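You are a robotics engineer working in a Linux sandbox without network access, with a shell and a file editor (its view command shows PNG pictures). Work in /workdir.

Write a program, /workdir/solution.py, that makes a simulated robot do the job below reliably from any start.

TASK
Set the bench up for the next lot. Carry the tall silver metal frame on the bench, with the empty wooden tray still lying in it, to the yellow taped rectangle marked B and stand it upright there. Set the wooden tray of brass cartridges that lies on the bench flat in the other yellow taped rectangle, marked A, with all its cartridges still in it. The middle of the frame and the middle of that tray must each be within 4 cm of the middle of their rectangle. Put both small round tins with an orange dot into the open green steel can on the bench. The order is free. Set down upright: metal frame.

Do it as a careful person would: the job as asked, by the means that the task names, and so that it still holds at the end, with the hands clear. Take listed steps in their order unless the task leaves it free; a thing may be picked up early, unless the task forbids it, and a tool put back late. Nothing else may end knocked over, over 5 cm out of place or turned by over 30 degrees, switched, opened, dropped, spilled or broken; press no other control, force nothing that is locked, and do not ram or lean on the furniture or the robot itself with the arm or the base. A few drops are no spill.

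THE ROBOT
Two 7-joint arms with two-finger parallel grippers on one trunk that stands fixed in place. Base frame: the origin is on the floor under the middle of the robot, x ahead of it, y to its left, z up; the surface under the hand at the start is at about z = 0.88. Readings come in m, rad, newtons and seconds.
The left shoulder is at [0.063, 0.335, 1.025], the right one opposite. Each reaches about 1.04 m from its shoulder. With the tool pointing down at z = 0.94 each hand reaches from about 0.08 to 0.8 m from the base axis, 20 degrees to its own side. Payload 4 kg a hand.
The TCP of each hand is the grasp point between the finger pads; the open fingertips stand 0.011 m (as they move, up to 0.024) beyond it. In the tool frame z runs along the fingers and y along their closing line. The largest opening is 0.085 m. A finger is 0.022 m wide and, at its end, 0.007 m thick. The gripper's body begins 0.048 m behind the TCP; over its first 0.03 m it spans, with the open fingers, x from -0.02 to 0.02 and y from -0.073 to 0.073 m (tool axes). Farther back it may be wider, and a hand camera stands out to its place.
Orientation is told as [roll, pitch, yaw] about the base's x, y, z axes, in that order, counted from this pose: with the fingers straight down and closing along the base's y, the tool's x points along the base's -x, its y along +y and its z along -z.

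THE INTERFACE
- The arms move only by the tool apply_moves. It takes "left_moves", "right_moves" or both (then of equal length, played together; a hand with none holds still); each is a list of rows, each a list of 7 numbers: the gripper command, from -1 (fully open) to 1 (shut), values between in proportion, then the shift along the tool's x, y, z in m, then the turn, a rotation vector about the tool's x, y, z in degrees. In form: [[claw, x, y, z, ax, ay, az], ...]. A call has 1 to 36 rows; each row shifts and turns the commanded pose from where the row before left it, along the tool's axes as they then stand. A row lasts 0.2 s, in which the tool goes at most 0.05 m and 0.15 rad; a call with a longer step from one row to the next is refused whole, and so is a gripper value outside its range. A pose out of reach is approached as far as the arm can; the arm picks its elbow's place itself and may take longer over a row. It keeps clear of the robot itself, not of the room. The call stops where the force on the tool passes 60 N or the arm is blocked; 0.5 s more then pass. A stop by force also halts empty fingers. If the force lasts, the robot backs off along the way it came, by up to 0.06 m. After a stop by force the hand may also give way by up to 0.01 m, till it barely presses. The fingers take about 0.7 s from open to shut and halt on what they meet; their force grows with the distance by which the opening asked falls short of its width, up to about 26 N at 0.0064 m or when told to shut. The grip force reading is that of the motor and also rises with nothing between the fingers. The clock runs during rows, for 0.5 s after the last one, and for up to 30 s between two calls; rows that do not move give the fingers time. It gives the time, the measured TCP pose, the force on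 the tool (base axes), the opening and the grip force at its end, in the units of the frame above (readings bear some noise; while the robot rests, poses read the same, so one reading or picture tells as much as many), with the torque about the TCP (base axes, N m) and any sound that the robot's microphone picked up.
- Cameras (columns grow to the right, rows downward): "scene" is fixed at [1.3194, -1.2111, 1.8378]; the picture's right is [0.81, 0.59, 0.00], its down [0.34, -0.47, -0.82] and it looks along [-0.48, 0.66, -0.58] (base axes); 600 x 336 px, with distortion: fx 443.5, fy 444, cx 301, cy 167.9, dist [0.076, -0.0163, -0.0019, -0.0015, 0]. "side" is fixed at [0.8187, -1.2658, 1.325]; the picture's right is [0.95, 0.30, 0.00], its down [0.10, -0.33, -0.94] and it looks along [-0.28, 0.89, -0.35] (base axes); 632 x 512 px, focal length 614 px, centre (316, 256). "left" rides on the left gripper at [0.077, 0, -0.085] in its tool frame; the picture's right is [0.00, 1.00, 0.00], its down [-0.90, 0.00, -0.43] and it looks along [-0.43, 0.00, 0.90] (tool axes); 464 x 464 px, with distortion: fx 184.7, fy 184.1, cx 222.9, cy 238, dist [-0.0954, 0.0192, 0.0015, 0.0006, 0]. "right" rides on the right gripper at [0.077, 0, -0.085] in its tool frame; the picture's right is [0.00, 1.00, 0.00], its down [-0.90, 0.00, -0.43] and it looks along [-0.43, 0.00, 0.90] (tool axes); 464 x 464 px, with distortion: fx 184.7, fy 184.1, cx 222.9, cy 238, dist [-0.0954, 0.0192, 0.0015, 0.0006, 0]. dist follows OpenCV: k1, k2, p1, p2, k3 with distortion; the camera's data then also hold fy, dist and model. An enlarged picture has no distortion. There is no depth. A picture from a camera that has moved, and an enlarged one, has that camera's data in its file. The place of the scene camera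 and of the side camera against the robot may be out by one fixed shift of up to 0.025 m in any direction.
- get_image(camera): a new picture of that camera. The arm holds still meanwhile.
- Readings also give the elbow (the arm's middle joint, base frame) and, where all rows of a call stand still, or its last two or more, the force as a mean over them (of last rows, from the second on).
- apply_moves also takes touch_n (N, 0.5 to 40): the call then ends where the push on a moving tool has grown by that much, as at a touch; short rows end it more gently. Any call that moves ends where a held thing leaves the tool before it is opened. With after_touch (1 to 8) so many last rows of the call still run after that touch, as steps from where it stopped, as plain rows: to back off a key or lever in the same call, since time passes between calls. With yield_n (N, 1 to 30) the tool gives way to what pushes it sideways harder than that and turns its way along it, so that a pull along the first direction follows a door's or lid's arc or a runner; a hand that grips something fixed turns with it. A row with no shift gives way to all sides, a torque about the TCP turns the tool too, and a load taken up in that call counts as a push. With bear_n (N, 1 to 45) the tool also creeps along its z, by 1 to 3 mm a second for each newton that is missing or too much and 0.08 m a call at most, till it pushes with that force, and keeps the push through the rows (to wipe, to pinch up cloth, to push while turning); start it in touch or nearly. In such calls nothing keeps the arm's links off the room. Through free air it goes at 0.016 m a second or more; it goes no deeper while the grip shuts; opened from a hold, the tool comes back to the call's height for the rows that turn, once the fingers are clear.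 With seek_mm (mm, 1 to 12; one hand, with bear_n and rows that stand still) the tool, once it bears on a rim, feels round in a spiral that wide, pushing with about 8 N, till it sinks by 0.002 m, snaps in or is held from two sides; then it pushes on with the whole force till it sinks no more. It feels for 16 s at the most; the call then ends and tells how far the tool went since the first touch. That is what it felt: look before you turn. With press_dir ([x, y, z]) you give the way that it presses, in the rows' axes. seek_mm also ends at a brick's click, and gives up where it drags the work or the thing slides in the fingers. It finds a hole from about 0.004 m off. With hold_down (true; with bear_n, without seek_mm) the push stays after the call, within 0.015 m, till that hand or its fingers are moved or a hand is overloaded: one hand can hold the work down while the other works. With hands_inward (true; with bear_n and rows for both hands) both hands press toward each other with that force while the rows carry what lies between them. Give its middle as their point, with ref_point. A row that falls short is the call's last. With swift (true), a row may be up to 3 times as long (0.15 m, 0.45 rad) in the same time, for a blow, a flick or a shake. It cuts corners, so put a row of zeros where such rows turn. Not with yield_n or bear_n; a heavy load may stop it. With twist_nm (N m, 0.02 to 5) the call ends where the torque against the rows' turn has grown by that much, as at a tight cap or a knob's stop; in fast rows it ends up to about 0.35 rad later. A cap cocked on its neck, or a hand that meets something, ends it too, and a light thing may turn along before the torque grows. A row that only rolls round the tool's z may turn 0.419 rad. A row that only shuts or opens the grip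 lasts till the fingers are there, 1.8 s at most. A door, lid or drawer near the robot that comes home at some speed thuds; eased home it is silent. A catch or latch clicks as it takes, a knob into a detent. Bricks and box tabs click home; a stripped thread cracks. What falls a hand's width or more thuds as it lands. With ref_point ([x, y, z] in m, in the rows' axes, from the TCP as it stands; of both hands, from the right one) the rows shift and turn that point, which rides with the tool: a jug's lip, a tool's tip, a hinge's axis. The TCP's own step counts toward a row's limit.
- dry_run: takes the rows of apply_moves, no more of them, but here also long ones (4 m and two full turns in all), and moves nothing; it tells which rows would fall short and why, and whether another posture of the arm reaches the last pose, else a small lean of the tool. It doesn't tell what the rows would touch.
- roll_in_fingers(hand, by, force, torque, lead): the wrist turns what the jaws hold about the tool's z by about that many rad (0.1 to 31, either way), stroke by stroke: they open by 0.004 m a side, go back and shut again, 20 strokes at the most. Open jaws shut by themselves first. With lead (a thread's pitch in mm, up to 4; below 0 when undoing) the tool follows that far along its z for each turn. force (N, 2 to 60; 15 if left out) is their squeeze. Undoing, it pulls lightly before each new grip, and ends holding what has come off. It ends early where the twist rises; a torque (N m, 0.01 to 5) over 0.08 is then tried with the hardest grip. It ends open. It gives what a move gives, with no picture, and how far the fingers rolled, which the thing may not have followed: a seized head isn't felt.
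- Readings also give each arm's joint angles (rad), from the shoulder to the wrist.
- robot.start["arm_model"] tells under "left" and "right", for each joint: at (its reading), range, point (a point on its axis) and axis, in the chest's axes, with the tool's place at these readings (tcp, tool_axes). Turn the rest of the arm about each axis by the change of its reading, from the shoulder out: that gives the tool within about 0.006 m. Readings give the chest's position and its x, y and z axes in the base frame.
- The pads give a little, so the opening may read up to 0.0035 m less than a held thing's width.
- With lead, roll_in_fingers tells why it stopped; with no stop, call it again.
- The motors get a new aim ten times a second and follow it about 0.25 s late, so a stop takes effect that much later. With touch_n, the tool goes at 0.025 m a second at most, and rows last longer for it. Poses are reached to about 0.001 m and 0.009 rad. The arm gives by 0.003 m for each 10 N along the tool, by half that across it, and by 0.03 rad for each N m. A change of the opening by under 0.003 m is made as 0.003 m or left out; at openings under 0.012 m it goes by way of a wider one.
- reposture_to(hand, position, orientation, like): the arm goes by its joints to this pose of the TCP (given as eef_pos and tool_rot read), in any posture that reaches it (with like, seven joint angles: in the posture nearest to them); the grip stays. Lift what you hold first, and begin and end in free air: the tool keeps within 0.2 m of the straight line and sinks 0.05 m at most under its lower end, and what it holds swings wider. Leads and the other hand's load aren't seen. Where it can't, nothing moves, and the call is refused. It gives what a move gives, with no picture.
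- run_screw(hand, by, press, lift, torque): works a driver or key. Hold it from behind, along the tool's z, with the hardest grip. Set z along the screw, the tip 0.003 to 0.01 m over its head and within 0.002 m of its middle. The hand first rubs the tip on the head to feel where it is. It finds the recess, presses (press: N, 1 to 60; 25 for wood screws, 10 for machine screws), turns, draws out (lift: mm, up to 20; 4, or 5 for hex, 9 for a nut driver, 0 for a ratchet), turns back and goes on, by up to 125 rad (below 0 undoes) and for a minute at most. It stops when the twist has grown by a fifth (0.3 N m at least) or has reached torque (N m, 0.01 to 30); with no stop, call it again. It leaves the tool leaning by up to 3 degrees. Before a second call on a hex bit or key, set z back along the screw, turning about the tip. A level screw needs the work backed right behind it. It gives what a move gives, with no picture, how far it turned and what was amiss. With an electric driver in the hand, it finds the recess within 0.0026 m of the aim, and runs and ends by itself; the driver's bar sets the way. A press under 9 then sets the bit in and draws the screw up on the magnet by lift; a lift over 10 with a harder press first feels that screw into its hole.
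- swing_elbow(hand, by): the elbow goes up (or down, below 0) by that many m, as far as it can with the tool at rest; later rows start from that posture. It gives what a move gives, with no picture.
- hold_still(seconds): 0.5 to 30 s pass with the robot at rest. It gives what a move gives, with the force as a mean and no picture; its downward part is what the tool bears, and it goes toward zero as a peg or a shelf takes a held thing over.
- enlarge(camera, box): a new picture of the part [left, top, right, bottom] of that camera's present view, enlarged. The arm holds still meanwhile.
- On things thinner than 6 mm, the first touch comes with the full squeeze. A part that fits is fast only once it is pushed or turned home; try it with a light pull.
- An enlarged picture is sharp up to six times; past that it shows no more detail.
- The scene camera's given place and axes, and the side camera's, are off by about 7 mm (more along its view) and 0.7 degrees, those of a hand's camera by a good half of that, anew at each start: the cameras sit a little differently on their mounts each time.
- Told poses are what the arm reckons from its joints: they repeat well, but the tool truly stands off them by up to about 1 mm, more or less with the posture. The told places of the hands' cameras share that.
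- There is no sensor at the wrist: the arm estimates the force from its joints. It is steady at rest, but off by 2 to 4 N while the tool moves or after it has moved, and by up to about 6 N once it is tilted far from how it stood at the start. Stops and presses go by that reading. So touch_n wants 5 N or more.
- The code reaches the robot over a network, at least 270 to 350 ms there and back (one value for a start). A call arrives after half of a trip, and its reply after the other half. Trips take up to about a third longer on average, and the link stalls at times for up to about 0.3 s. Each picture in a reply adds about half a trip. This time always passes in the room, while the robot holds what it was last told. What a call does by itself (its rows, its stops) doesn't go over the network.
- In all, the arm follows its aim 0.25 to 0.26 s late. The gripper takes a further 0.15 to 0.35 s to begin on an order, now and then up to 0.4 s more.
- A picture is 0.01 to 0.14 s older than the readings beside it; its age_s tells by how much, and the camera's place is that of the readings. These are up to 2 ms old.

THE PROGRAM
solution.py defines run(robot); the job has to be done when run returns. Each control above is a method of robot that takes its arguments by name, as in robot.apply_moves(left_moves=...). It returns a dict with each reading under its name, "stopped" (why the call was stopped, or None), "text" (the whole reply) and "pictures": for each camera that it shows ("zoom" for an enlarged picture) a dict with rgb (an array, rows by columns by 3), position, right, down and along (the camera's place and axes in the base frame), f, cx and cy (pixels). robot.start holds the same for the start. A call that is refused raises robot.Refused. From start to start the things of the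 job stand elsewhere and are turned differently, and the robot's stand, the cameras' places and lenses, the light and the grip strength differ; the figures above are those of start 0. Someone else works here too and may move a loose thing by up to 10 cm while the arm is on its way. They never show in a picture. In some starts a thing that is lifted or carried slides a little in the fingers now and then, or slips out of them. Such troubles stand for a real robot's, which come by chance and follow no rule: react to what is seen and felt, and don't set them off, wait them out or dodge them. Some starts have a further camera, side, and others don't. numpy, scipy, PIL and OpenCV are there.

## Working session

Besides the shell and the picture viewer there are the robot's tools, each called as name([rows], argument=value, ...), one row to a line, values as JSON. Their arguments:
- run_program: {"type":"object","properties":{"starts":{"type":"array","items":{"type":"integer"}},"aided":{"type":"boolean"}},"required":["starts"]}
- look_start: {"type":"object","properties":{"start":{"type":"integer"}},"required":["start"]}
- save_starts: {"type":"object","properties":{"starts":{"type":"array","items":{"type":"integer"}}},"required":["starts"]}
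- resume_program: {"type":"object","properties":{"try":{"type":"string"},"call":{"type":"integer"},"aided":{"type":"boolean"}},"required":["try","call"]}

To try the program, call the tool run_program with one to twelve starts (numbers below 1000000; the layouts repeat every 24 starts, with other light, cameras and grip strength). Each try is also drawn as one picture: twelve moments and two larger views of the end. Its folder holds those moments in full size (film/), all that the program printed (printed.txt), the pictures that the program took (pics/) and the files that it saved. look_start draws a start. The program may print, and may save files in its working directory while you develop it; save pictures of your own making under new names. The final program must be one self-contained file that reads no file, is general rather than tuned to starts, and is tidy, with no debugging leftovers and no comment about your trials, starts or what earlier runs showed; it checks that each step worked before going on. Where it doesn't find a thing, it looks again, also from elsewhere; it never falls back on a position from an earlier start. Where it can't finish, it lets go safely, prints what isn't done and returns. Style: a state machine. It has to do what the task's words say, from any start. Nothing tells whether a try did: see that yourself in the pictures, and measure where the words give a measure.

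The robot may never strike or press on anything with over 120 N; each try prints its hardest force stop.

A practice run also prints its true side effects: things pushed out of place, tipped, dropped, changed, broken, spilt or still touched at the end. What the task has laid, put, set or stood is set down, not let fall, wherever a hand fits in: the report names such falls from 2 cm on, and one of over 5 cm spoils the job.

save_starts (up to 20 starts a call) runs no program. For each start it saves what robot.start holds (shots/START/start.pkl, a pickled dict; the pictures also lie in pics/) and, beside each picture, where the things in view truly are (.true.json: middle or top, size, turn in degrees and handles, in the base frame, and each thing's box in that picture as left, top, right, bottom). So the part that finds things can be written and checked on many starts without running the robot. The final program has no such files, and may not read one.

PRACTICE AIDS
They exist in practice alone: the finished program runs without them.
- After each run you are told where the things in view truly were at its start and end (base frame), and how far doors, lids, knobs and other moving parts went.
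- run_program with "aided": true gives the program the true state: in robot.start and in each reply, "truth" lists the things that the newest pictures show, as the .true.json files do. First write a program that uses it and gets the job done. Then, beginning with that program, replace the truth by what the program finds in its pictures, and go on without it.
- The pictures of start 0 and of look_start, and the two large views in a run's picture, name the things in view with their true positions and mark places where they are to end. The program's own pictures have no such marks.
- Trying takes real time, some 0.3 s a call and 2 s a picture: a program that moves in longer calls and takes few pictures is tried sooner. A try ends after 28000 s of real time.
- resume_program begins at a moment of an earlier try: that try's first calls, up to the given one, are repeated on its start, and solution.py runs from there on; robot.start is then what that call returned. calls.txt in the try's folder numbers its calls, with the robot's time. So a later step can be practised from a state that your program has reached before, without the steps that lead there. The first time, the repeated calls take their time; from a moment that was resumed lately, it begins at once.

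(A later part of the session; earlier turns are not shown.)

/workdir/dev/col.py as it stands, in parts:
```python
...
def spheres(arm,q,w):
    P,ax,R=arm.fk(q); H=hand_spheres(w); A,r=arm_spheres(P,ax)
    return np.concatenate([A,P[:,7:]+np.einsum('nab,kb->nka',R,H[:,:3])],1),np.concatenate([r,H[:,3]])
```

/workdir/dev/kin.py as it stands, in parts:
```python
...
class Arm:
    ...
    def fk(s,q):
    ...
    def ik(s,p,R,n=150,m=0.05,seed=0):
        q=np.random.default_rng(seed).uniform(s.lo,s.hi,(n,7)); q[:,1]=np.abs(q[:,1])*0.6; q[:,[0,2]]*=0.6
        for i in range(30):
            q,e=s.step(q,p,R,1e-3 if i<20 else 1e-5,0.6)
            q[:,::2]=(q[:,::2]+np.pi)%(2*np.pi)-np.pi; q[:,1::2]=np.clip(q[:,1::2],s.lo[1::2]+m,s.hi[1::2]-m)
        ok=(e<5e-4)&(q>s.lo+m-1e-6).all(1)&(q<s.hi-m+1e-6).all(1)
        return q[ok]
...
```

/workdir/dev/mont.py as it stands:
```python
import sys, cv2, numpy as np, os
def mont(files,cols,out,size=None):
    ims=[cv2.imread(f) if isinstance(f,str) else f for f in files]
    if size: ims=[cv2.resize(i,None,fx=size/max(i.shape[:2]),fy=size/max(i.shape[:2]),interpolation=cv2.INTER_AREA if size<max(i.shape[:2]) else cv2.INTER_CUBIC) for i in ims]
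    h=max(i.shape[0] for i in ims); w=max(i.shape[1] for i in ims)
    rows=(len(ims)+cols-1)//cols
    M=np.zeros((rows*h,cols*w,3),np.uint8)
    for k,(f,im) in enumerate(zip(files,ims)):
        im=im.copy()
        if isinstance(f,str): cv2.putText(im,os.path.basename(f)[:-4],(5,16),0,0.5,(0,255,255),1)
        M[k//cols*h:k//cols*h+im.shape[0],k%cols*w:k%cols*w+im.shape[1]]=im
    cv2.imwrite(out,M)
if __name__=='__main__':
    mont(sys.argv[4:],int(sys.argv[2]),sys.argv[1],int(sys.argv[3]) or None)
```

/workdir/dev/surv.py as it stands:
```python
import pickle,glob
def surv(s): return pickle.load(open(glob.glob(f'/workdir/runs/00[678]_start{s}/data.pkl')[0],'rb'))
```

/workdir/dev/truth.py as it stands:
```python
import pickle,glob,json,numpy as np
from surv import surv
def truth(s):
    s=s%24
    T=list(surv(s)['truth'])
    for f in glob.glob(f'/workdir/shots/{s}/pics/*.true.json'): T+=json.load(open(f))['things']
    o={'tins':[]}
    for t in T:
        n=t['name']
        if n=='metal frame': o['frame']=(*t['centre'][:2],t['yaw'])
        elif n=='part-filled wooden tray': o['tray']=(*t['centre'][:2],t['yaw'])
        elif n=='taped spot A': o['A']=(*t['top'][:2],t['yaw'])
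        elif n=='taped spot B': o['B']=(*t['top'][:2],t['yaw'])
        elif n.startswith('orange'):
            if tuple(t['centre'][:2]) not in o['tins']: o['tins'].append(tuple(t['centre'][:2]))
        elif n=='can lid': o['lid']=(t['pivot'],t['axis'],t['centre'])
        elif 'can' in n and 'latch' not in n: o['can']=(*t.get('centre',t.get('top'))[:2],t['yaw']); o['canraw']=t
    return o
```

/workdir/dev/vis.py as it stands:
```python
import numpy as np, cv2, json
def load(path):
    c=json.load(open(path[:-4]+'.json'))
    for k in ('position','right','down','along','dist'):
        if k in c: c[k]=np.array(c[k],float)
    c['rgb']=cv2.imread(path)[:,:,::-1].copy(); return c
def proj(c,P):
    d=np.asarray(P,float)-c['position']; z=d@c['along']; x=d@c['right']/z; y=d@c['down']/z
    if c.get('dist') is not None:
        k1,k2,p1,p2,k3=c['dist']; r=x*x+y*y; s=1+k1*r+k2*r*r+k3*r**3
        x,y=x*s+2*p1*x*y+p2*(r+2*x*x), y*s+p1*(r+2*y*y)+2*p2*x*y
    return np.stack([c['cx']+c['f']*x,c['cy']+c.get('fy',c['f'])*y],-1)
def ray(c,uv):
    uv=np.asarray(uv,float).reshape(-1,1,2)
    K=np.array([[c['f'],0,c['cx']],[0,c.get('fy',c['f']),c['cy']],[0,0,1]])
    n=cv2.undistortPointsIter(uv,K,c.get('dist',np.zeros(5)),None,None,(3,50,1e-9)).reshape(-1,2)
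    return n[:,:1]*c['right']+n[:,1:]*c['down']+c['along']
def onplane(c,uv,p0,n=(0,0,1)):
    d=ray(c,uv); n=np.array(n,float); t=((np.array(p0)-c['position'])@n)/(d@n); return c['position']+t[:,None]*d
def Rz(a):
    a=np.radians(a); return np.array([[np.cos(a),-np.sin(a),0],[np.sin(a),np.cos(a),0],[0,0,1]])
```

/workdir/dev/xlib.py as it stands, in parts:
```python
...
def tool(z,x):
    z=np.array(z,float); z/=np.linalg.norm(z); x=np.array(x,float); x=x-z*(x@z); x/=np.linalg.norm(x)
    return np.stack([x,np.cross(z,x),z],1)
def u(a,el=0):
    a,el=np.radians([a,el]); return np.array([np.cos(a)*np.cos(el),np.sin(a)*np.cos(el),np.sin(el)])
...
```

View /workdir/v/a.png

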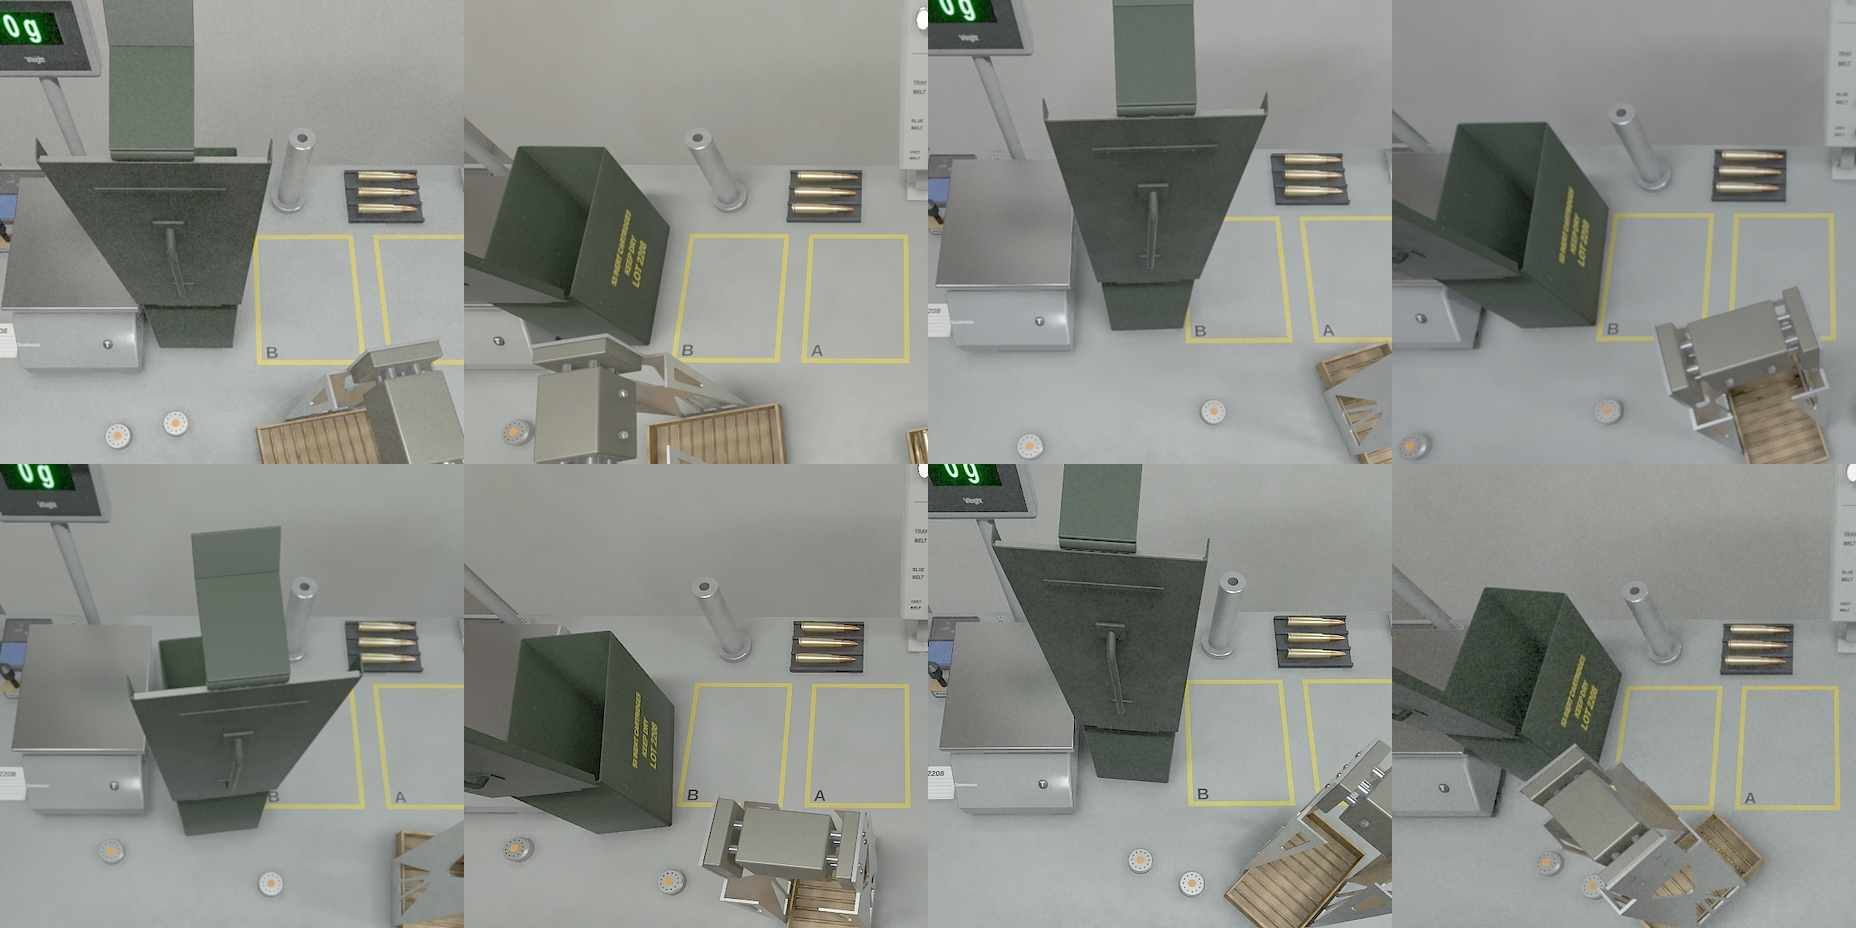

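View /workdir/v/b.png

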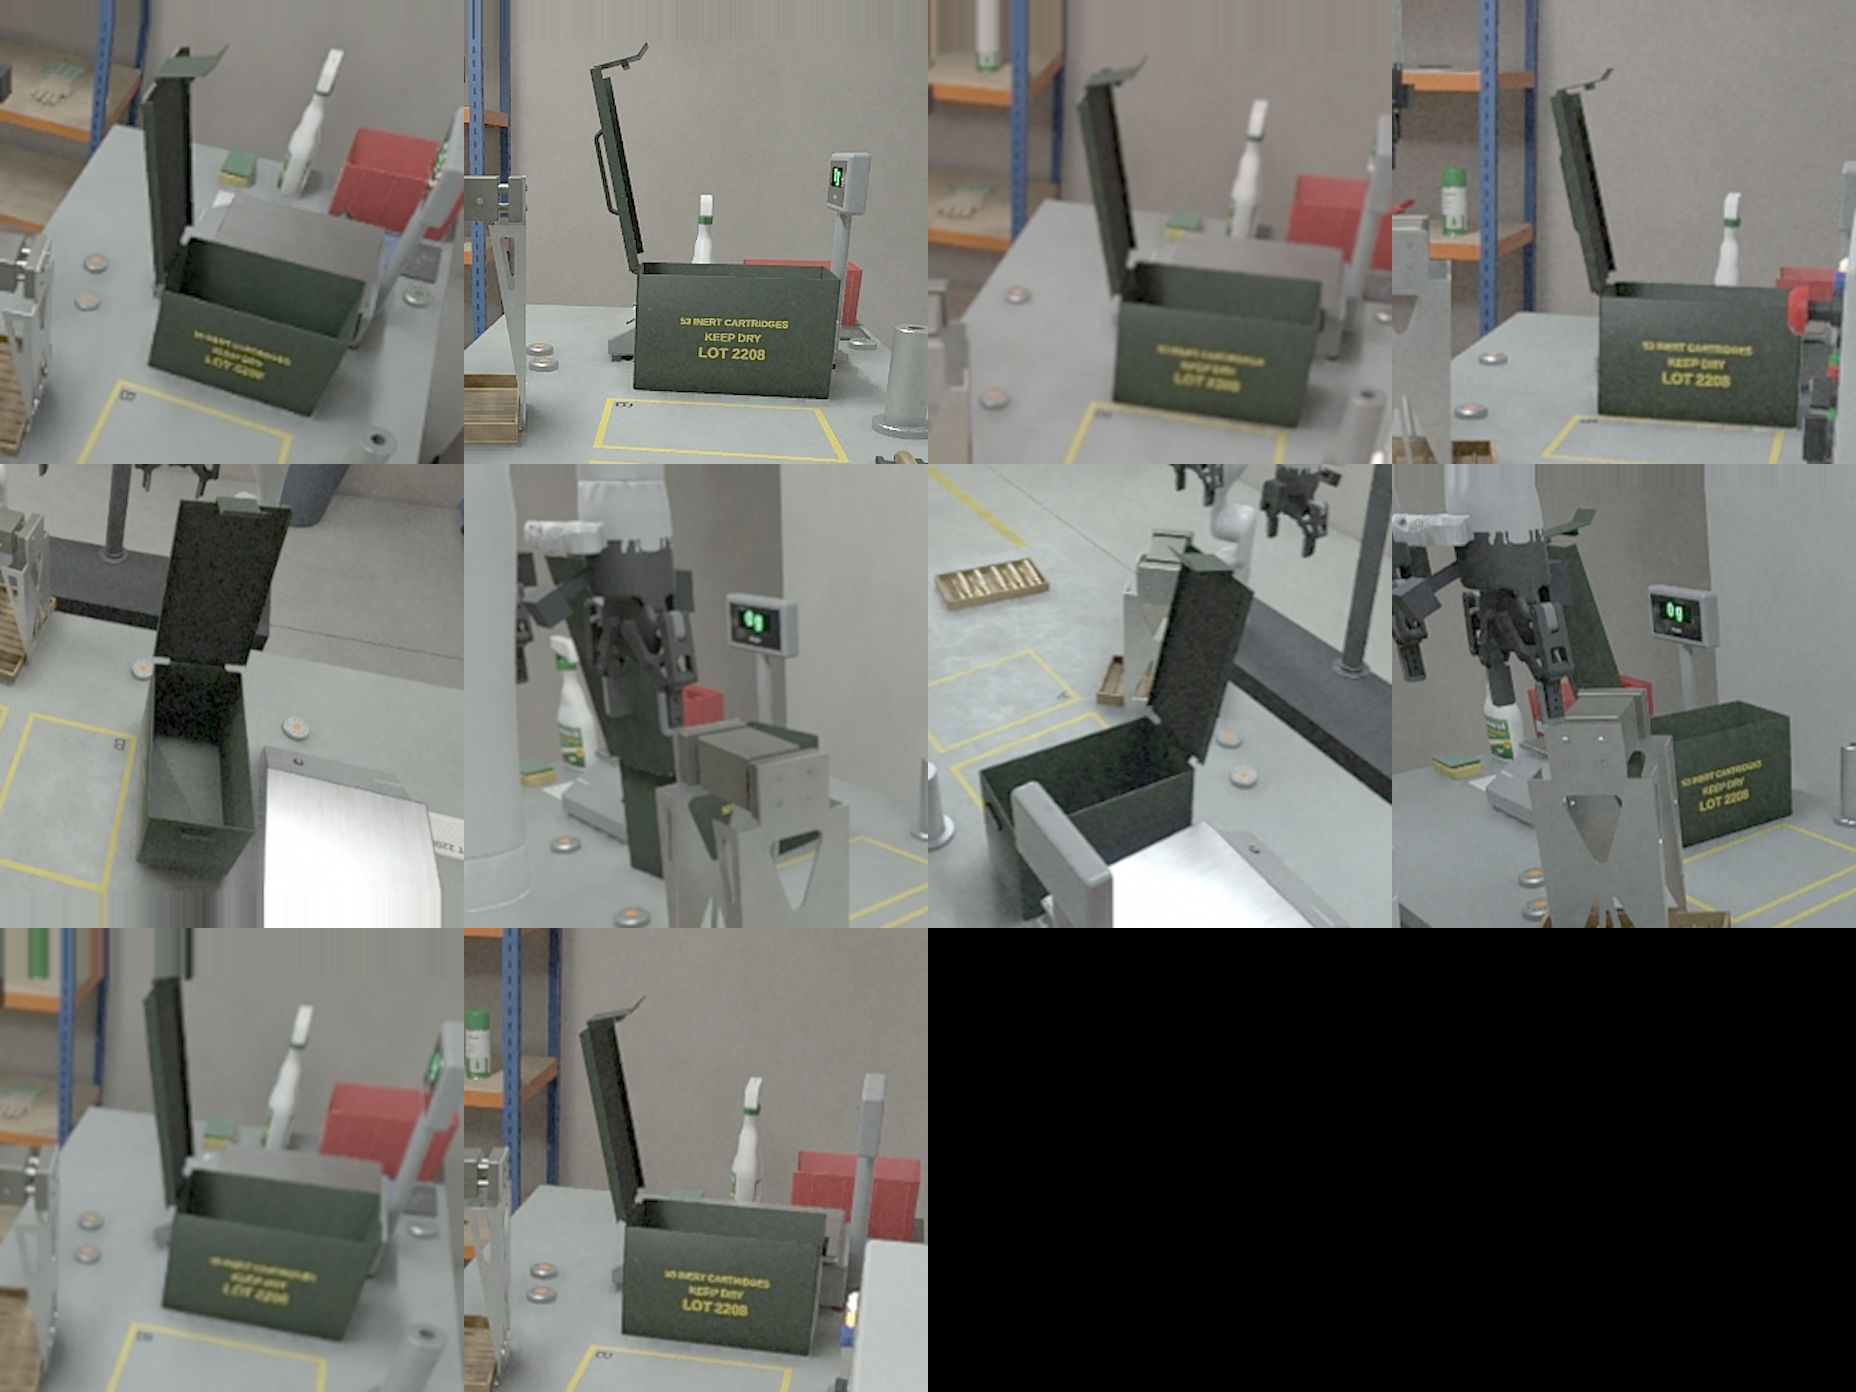

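```bash
cd /workdir; cat > dev/feas.py <<'E'
import sys; sys.path.insert(0,'/workdir/dev')
import numpy as np
from truth import *
from kin import Arm
from col import *
from vis import Rz
from scipy.spatial.transform import Rotation as Rot
def canpose(s):
    t=truth(s)
    if 'lid' in t:
        piv,ax,_=t['lid']; d=np.array([ax[1],-ax[0]]); d/=np.linalg.norm(d)
        return (*(np.array(piv[:2])-0.151*d),np.degrees(np.arctan2(d[1],d[0])))
    if s==20: return (0.93,0.235,5)
    return (t['can'][0],t['can'][1],t['can'][2]-90)
def can_boxes(c):
    R=Rz(c[2]); o=np.array([c[0],c[1],0]); B=[]
    def add(ctr,half,L=np.eye(3)): B.append((o+R@np.array(ctr),R@L,np.array(half)))
    for s in (-1,1):
        add([0,s*0.076,0.97],[0.147,0.001,0.091]); add([s*0.146,0,0.97],[0.001,0.077,0.091])
    L=np.array([[0.225,0,0.974],[0,1,0],[-0.974,0,0.225]]).T; h=np.array([0.151,0,1.061])
    add(h+L@[0.153,0,0.005],[0.153,0.081,0.013],L)
    add(h+L@[0.305,0,0.04],[0.012,0.028,0.045],L)
    return B
def dist(S,r,B):
    out=[]
    for c,R,h in B:
        d=np.abs((S-c)@R)-h
        out.append(np.linalg.norm(np.maximum(d,0),axis=-1)+np.minimum(d.max(-1),0)-r)
    return np.stack(out,-1)
def evalq(arm,q,c,B,w=0.06):
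    S,r=spheres(arm,q,w); P,ax,R=arm.fk(q); tin=P[:,7]+0.015*R[:,:,2]
    D=dist(S,r,B)
    loc=(tin-[c[0],c[1],0])@Rz(c[2])
    wall=np.minimum(D[:,:,:4].min((1,2)),np.minimum(0.075-np.abs(loc[:,1]),0.145-np.abs(loc[:,0]))-0.026); lid=D[:,:,4:].min((1,2))
    return wall,lid,tin,R,loc
if __name__=='__main__':
  rng=np.random.default_rng(0)
  for s in map(int,sys.argv[1].split(',')):
    arm=Arm(surv(s)['start'],'left'); c=canpose(s); B=can_boxes(c)
    for zt in (0.90,0.925):
        best=[]
        for psi in (0,90,180,270):
            from xlib import tool,u
            R0=tool([0.2,-0.2,-1],u(psi)); Q=arm.ik(np.array([min(c[0],0.78),c[1],zt+0.015]),R0,n=300)
            Q=Q[np.abs(Q[:,0])<2]
            if not len(Q): continue
            def cost(q):
                wall,lid,tin,R,loc=evalq(arm,q,c,B)
                return -np.minimum(wall,lid*0.5)+2*np.maximum(0,tin[:,2]-zt)+np.maximum(0,np.maximum(arm.lo+0.1-q,q-arm.hi+0.1)).sum(1)
            Q=Q[np.argsort(cost(Q))[:3]]
            for q in Q:
                m=q; C=np.eye(7)*0.15**2
                for it in range(90):
                    X=rng.multivariate_normal(m,C,120); k=np.argsort(cost(X))[:20]; d=X[k]-m
                    C=0.7*C+0.3*d.T@d/20*1.2+1e-10*np.eye(7); m=X[k].mean(0)
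                best.append((cost(m[None])[0],m,psi))
        best.sort(key=lambda b:b[0]); seen=set()
        for cst,m,psi in best:
            if psi in seen: continue
            seen.add(psi)
            wall,lid,tin,R,loc=evalq(arm,m[None],c,B)
            print(s,zt,psi,'wall %.4f lid %.4f'%(wall[0],lid[0]),'loc',loc[0].round(3),'z',R[0,:,2].round(2),'x',R[0,:,0].round(2),'q',m.round(2))
            if len(seen)==2: break
E
time python3 dev/feas.py 7,10,16,19
```

```text
7 0.9 270 wall 0.0029 lid 0.0057 loc [0.053 0.041 0.9  ] z [-0.   -0.4  -0.92] x [ 0.67 -0.68  0.3 ] q [-0.38  1.35 -1.63  0.68 -2.06 -1.64 -2.68]
7 0.9 180 wall 0.0028 lid 0.0056 loc [0.038 0.041 0.9  ] z [ 0.04 -0.4  -0.91] x [-0.7  -0.67  0.26] q [-0.38  1.36 -1.68  0.68 -2.   -1.62 -1.18]
7 0.925 90 wall 0.0489 lid 0.2383 loc [0.031 0.    0.633] z [ 0.17 -0.86 -0.49] x [-0.27  0.44 -0.86] q [-0.54  1.89 -1.38  0.38  0.41  1.35 -1.46]
7 0.925 0 wall 0.0062 lid 0.0124 loc [0.056 0.039 0.925] z [ 0.   -0.43 -0.9 ] x [ 0.63 -0.7   0.33] q [-0.38  1.33 -1.69  0.65  1.1   1.69  0.51]
10 0.9 0 wall 0.0490 lid 0.2291 loc [0.003 0.    0.641] z [ 0.33 -0.75 -0.57] x [ 0.31  0.66 -0.69] q [-0.49  1.94 -1.81  0.55 -2.15 -1.08  2.03]
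10 0.9 180 wall 0.0489 lid 0.2375 loc [0.019 0.    0.571] z [ 0.22 -0.67 -0.71] x [-0.62 -0.66  0.43] q [-0.33  1.98 -2.16  0.35  1.45  1.22  2.43]
10 0.925 90 wall 0.0489 lid 0.2151 loc [0.007 0.    0.634] z [ 0.3  -0.72 -0.63] x [ 0.43  0.69 -0.58] q [-0.48  1.89 -1.67  0.57  0.93  1.05 -0.99]
10 0.925 270 wall 0.0488 lid 0.2247 loc [0.028 0.    0.602] z [ 0.19 -0.71 -0.68] x [-0.03 -0.7   0.72] q [-0.4   1.9  -1.71  0.4  -2.17 -1.2  -1.36]
16 0.9 180 wall 0.0489 lid 0.2641 loc [0.046 0.    0.563] z [-0.03 -0.74 -0.67] x [-0.53 -0.56  0.63] q [-0.45  2.06 -2.13  0.53  1.44  1.48  2.27]
16 0.9 90 wall 0.0489 lid 0.2353 loc [0.032 0.    0.592] z [-0.02 -0.7  -0.72] x [-0.36  0.67 -0.64] q [-0.46  1.99 -2.04  0.57  1.41  1.47 -1.89]
16 0.925 180 wall 0.0119 lid 0.0291 loc [0.02  0.029 0.925] z [ 0.06 -0.34 -0.94] x [-0.65 -0.73  0.22] q [-0.37  1.15 -1.24  0.81  0.74  1.45  1.9 ]
16 0.925 270 wall 0.0119 lid 0.0346 loc [0.009 0.029 0.925] z [ 0.06 -0.34 -0.94] x [-0.65 -0.73  0.22] q [-0.34  1.15 -1.17  0.74  0.69  1.47  1.94]
19 0.9 90 wall 0.0488 lid 0.2127 loc [-0.002  0.     0.568] z [ 0.48 -0.69 -0.54] x [-0.52  0.27 -0.81] q [-0.11  1.84  0.89  0.46  0.99 -1.22  1.71]
19 0.9 180 wall -0.0032 lid -0.0066 loc [ 0.036 -0.05   0.9  ] z [ 0.23  0.44 -0.87] x [-0.59  0.77  0.24] q [ 0.42  1.37  1.77  0.5   1.93 -1.55  1.11]
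19 0.925 90 wall 0.0013 lid 0.0026 loc [ 0.066 -0.048  0.925] z [ 0.15  0.48 -0.87] x [0.54 0.69 0.48] q [ 0.43  1.34  1.82  0.47  1.94 -1.67  2.34]
19 0.925 0 wall 0.0010 lid 0.0019 loc [ 0.065 -0.048  0.925] z [ 0.16  0.48 -0.86] x [0.55 0.68 0.48] q [ 0.42  1.4   2.09  0.49 -1.46  1.74 -0.76]
real	0m37.228s
user	0m37.131s
sys	0m0.115s
```

```bash
cd /workdir; sed -i 's/2\*np.maximum(0,tin\[:,2\]-zt)/3*np.abs(tin[:,2]-zt)/; s/for zt in (0.90,0.925)/for zt in (0.905,0.93)/; s/R0=tool(\[0.2,-0.2,-1\],u(psi))/R0=tool([0.2,-0.3 if psi in (0,180) else 0.3,-1],u(psi+45))/' dev/feas.py; (python3 dev/feas.py 7,10,0 > v/f1.txt & python3 dev/feas.py 16,19,20 > v/f2.txt; wait); cat v/f1.txt v/f2.txt
```

```text
7 0.905 180 wall 0.0035 lid 0.0069 loc [0.03  0.039 0.905] z [ 0.07 -0.41 -0.91] x [-0.72 -0.65  0.23] q [-0.37  1.4  -1.82  0.68 -1.86 -1.65 -1.16]
7 0.905 0 wall 0.0032 lid 0.0064 loc [0.075 0.041 0.905] z [ 0.04 -0.41 -0.91] x [ 0.66 -0.68  0.34] q [-0.49  1.26 -1.45  0.9   0.88  1.47  0.44]
7 0.93 180 wall 0.0068 lid 0.0135 loc [0.023 0.039 0.93 ] z [ 0.1  -0.43 -0.9 ] x [-0.68 -0.69  0.26] q [-0.38  1.32 -1.68  0.65 -2.04 -1.59 -1.18]
7 0.93 0 wall 0.0069 lid 0.0136 loc [0.053 0.039 0.93 ] z [ 0.01 -0.44 -0.9 ] x [ 0.62 -0.7   0.35] q [-0.39  1.27 -1.48  0.64  0.88  1.62  0.58]
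10 0.905 0 wall 0.0026 lid 0.0052 loc [0.075 0.041 0.905] z [ 0.06 -0.42 -0.91] x [ 0.67 -0.65  0.34] q [-0.32  1.27 -1.39  0.67  0.87  1.49  0.46]
10 0.905 180 wall 0.0011 lid 0.0020 loc [0.028 0.043 0.905] z [ 0.15 -0.42 -0.89] x [-0.68 -0.7   0.22] q [-0.25  1.37 -1.7   0.52 -1.93 -1.53 -1.16]
10 0.93 180 wall 0.0049 lid 0.0097 loc [-0.006  0.04   0.93 ] z [ 0.31 -0.42 -0.85] x [-0.69 -0.72  0.11] q [-0.31  1.35 -1.7   0.64 -1.9  -1.36 -1.19]
10 0.93 0 wall 0.0025 lid 0.0064 loc [0.026 0.033 0.93 ] z [ 0.22 -0.39 -0.89] x [0.97 0.03 0.23] q [-0.32  1.31 -1.63  0.66 -1.98 -1.44  2.78]
0 0.905 270 wall 0.0108 lid 0.1102 loc [-0.027 -0.023  0.905] z [ 0.27 -0.25 -0.93] x [ 0.74 -0.56  0.36] q [-0.01  1.3  -1.21  0.25 -2.17 -1.43 -2.72]
0 0.905 90 wall 0.0105 lid 0.1139 loc [0.04  0.019 0.905] z [ 0.51  0.25 -0.82] x [-0.78  0.54 -0.32] q [ 0.34  1.23  0.57  0.35 -0.16  1.13 -2.86]
0 0.93 180 wall 0.0121 lid 0.1217 loc [-0.013 -0.025  0.93 ] z [ 0.4  -0.28 -0.87] x [ 0.63 -0.61  0.49] q [ 0.3   1.09  0.84  0.66  2.05 -1.22 -2.16]
0 0.93 0 wall 0.0116 lid 0.1174 loc [0.009 0.023 0.93 ] z [ 0.49  0.31 -0.82] x [0.5  0.67 0.55] q [ 0.53  1.4   1.98  0.55  1.61 -1.4   2.31]
16 0.905 0 wall 0.0110 lid 0.0262 loc [0.035 0.024 0.905] z [ 0.08 -0.28 -0.96] x [ 0.82 -0.52  0.22] q [-0.43  1.29 -1.62  0.97  1.18  1.55 -0.  ]
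16 0.905 180 wall 0.0109 lid 0.0217 loc [0.011 0.024 0.905] z [ 0.06 -0.29 -0.96] x [-0.69 -0.71  0.17] q [-0.32  1.11 -1.03  0.79  0.63  1.4   2.  ]
16 0.93 0 wall 0.0123 lid 0.0248 loc [0.    0.029 0.93 ] z [ 0.17 -0.34 -0.93] x [ 0.75 -0.56  0.34] q [-0.36  1.01 -0.91  0.9   0.44  1.23  0.42]
16 0.93 180 wall 0.0120 lid 0.0319 loc [-0.011  0.029  0.93 ] z [ 0.22 -0.33 -0.92] x [-0.67 -0.73  0.1 ] q [-0.41  1.42 -1.98  0.95  1.52  1.61  1.71]
19 0.905 270 wall -0.0028 lid -0.0057 loc [ 0.07  -0.048  0.905] z [ 0.15  0.45 -0.88] x [0.64 0.63 0.43] q [ 0.47  1.37  1.81  0.58 -1.21  1.63 -0.62]
19 0.905 180 wall -0.0041 lid -0.0083 loc [0.065 0.051 0.905] z [ 0.13 -0.49 -0.86] x [ 0.44 -0.75  0.49] q [-0.33  1.42 -1.84  0.6  -1.89 -1.56 -2.39]
19 0.93 90 wall 0.0006 lid 0.0012 loc [ 0.003 -0.048  0.93 ] z [ 0.34  0.46 -0.82] x [-0.59  0.79  0.2 ] q [ 0.42  1.23  1.2   0.49  2.54 -1.32  1.  ]
19 0.93 180 wall 0.0001 lid 0.0001 loc [0.06  0.048 0.93 ] z [ 0.11 -0.52 -0.85] x [ 0.34 -0.78  0.52] q [-0.28  1.32 -1.52  0.41  0.9   1.57  1.  ]
20 0.905 0 wall 0.0105 lid 0.1102 loc [ 0.013 -0.019  0.905] z [ 0.53 -0.18 -0.83] x [ 0.65 -0.54  0.54] q [ 0.13  1.25  0.41  0.28 -0.58  1.07  0.66]
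20 0.905 180 wall 0.0104 lid 0.1167 loc [ 0.049 -0.017  0.905] z [ 0.63 -0.14 -0.76] x [-0.65 -0.64 -0.42] q [ 0.18  1.3   0.81  0.29 -0.96  0.96  2.57]
20 0.93 180 wall 0.0119 lid 0.1328 loc [-0.016 -0.024  0.93 ] z [ 0.47 -0.25 -0.85] x [ 0.62 -0.59  0.52] q [ 0.01  1.22 -0.42  0.27  0.18  1.15  0.64]
20 0.93 270 wall 0.0109 lid 0.1102 loc [ 0.012 -0.012  0.93 ] z [ 0.56 -0.07 -0.83] x [ 0.7  -0.49  0.52] q [ 0.08  1.22 -0.3   0.29 -2.83 -1.05 -2.78]
```

```bash
cd /workdir; cat > dev/ov.py <<'E'
import numpy as np, cv2
from vis import *
EDG=[(a,b) for a in range(8) for b in range(a) if bin(a^b).count('1')==1]
SG=np.array([[(i>>k&1)*2-1 for k in range(3)] for i in range(8)])
def up(c,k,g=0.7):
    im=cv2.resize(c['rgb'][:,:,::-1].copy(),None,fx=k,fy=k,interpolation=cv2.INTER_CUBIC); return ((im/255)**g*255).astype(np.uint8)
def line(im,c,a,b,k,col=(0,0,255)):
    P=np.linspace(a,b,12)
    if (((P-c['position'])@c['along'])<0.02).any(): return
    uv=(proj(c,P)+0.5)*k-0.5
    if np.abs(uv).max()>1e4: return
    cv2.polylines(im,[np.round(uv*16).astype(np.int32)],False,col,1,cv2.LINE_AA,4)
def box(im,c,ctr,R,h,k,col=(0,0,255)):
    V=ctr+(SG*h)@R.T
    for a,b in EDG: line(im,c,V[a],V[b],k,col)
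def lohi(im,c,lo,hi,k,col=(0,0,255)):
    lo,hi=np.array(lo),np.array(hi); box(im,c,(lo+hi)/2,np.eye(3),(hi-lo)/2,k,col)
E
python3 - <<'E'
import sys; sys.path.insert(0,'dev')
from ov import *
from surv import surv
from mont import mont
d=surv(8); ims=[]
boxes=[((0.66,0.40,0.88),(1.08,0.70,0.96)),((0.75,0.40,0.88),(1.08,0.70,1.0)),((1.02,0.09,0.88),(1.08,0.15,1.03)),((1.03,-0.78,0.88),(1.3,-0.33,1.38)),((0.62,0.85,0.88),(0.74,1.0,1.17)),((1.03,0.45,1.0),(1.13,0.68,1.3)),((0.34,-0.85,0.87),(1.15,1.05,0.88))]
for c in [d['views'][k][1] for k in (0,1,2)]+[surv(22)['views'][2][1]]:
    im=up(c,2)[:680]
    for lo,hi in boxes: lohi(im,c,lo,hi,2)
    ims.append(im)
mont([ims[0],ims[2],ims[1],ims[3]],2,'v/a.png')
print({k:type(v) for k,v in d['views'][0][1].items()})
E
```

```text
{'position': <class 'numpy.ndarray'>, 'right': <class 'numpy.ndarray'>, 'down': <class 'numpy.ndarray'>, 'along': <class 'numpy.ndarray'>, 'f': <class 'float'>, 'cx': <class 'float'>, 'cy': <class 'float'>, 'fy': <class 'float'>, 'dist': <class 'numpy.ndarray'>, 'model': <class 'str'>, 'age_s': <class 'float'>, 'rgb': <class 'numpy.ndarray'>}
```

View /workdir/v/a.png

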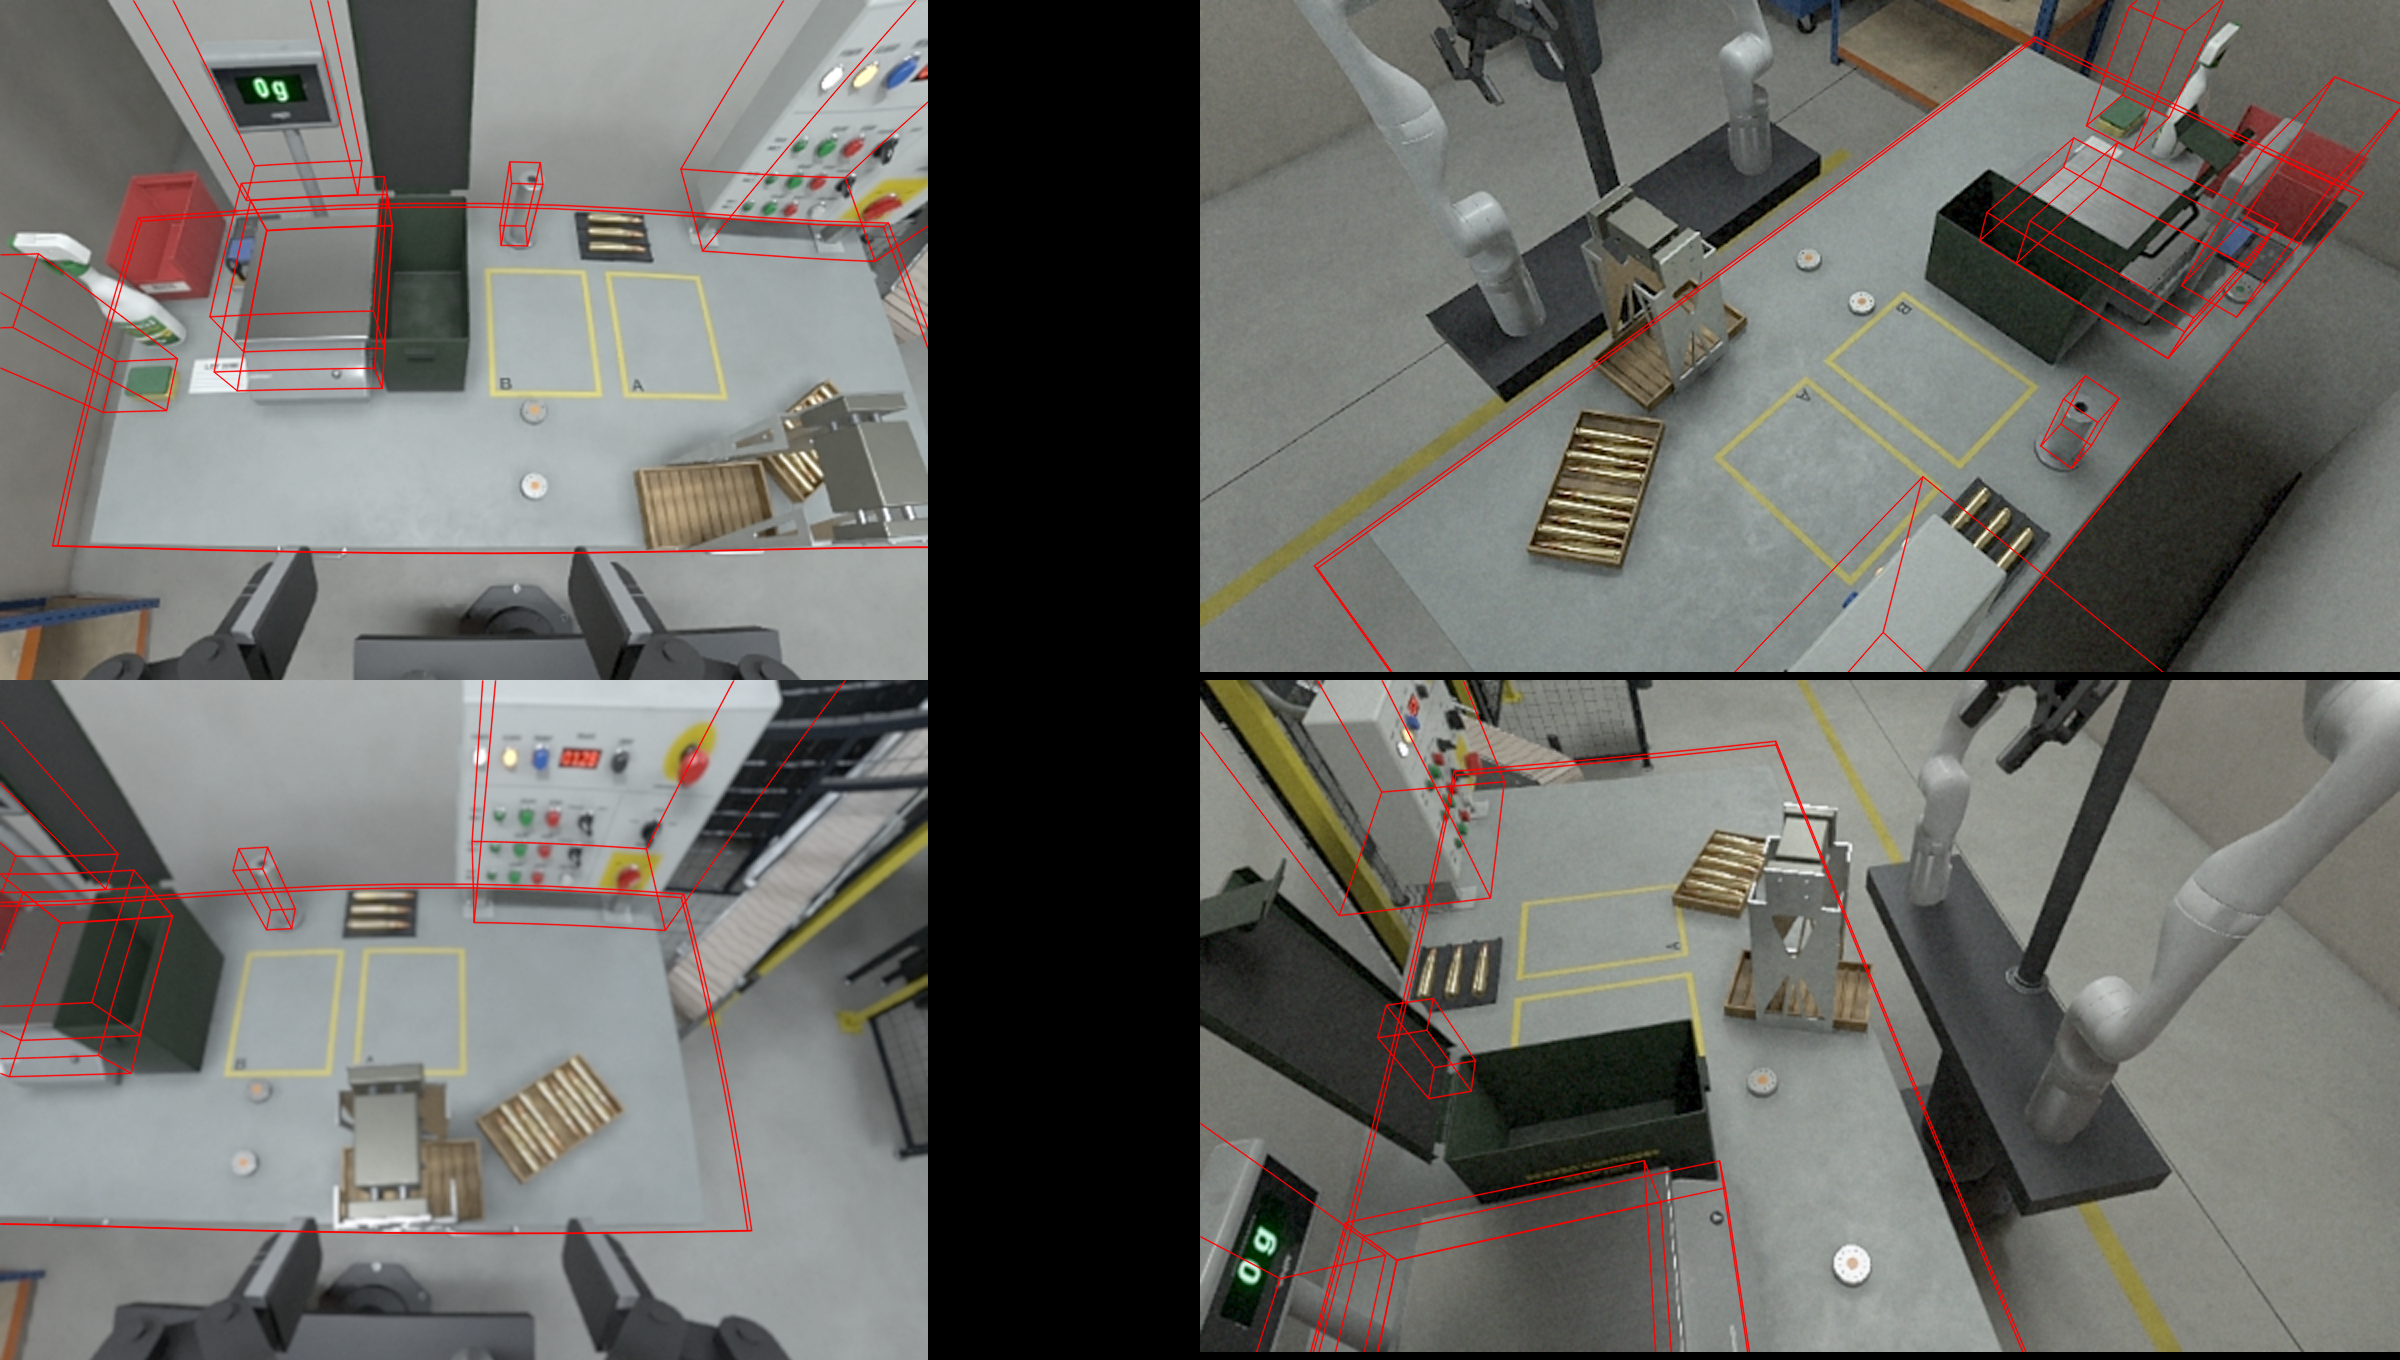

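```bash
cd /workdir; python3 - <<'E'
import sys; sys.path.insert(0,'dev')
from ov import *
from surv import surv
from mont import mont
d=surv(8); L=d['views'][0][1]; Rr=d['views'][1][1]; S8=d['views'][2][1]; S22=surv(22)['views'][2][1]
def tri(*obs):
    A=np.zeros((3,3));b=np.zeros(3)
    for c,uv in obs:
        r=ray(c,(np.array(uv)+0.5)/2-0.5)[0]; r/=np.linalg.norm(r); M=np.eye(3)-np.outer(r,r); A+=M; b+=M@c['position']
    return np.linalg.solve(A,b).round(3)
print('platform near right',tri((L,(373,337)),(S22,(470,486))))
print('tare',tri((L,(336,373)),(S22,(517,538)),(Rr,(75,379))))
print('front right',tri((L,(371,393)),(Rr,(120,398)),(S22,(535,500))))
print('bottle top',tri((L,(25,240)),(S8,(1030,28))),'foot',onplane(L,(85,167),(0,0,0.88)).round(3))
print('plat near left',onplane(L,(119,168),(0,0,0.97)).round(3),'far',onplane(L,(133,113),(0,0,0.97)).round(3))
print('bench',onplane(L,[(46,270),(75,110)],(0,0,0.88)).round(3),onplane(Rr,[(351,271),(325,110)],(0,0,0.88)).round(3))
E
ls runs/003_start1/pics runs/004_start1/pics runs/005_start1/pics | grep png | tr '\n' ' '
```

```text
platform near right [0.72  0.402 0.97 ]
tare [0.667 0.472 0.94 ]
front right [0.641 0.408 0.9  ]
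bottle top [0.794 0.923 1.152] foot [[0.8   0.879 0.88 ]]
plat near left [[0.725 0.657 0.97 ]] far [[0.989 0.643 0.97 ]]
bench [[0.351 0.961 0.88 ]
 [1.137 1.012 0.88 ]] [[ 0.356 -0.751  0.88 ]
 [ 1.119 -0.76   0.88 ]]
000_left.png 000_right.png 000_scene.png 000_side.png 001_zoom.png 002_zoom.png 003_zoom.png 009_right.png 010_zoom.png 012_right.png 016_right.png 017_zoom.png 020_left.png 022_left.png 023_side.png 024_scene.png 000_left.png 000_right.png 000_scene.png 000_side.png 004_zoom.png 006_zoom.png 009_zoom.png 010_zoom.png 012_zoom.png 015_zoom.png 018_zoom.png 019_side.png 020_scene.png 023_side.png 024_left.png 026_side.png 027_left.png 035_side.png 036_left.png 037_side.png 038_side.png 042_side.png 046_side.png 052_side.png 000_left.png 000_right.png 000_scene.png 000_side.png 012_right.png 016_side.png 019_side.png 022_side.png 024_right.png 028_side.png 032_side.png 036_side.png 044_right.png 046_right.png 051_side.png 055_side.png 059_side.png 062_side.png 066_side.png 067_zoom.png 068_zoom.png 069_right.png 073_side.png 077_side.png 080_side.png 081_right.png 092_left.png 095_left.png 098_side.png 099_left.png 110_left.png 113_left.png 116_side.png 117_left.png 
```

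```bash
cd /workdir; python3 - <<'E'
import sys; sys.path.insert(0,'dev')
from ov import *
from mont import mont
from truth import truth
t=truth(1); ims=[]
FR=[((0,0,1.181),(0.046,0.032,0.029))]
for s in (-1,1):
    FR+=[((s*0.069,0,1.181),(0.009,0.038,0.029)),((s*0.080,0,1.0125),(0.002,0.066,0.1325)),((s*0.080,0,1.1775),(0.002,0.038,0.0325))]
FR+=[((0,0,0.8975),(0.073,0.125,0.0135))]
for f in ('003_start1/pics/009_right','003_start1/pics/001_zoom','003_start1/pics/002_zoom','004_start1/pics/024_left','004_start1/pics/027_left','005_start1/pics/012_right'):
    c=load('runs/'+f+'.png'); k=800/max(c['rgb'].shape[:2]); im=up(c,k); R=Rz(t['frame'][2]); o=np.array([*t['frame'][:2],0])
    for ctr,h in FR: box(im,c,o+R@ctr,R,np.array(h),k)
    ims.append(im)
mont(ims,3,'v/a.png')
E
```

```text
(no output)
```

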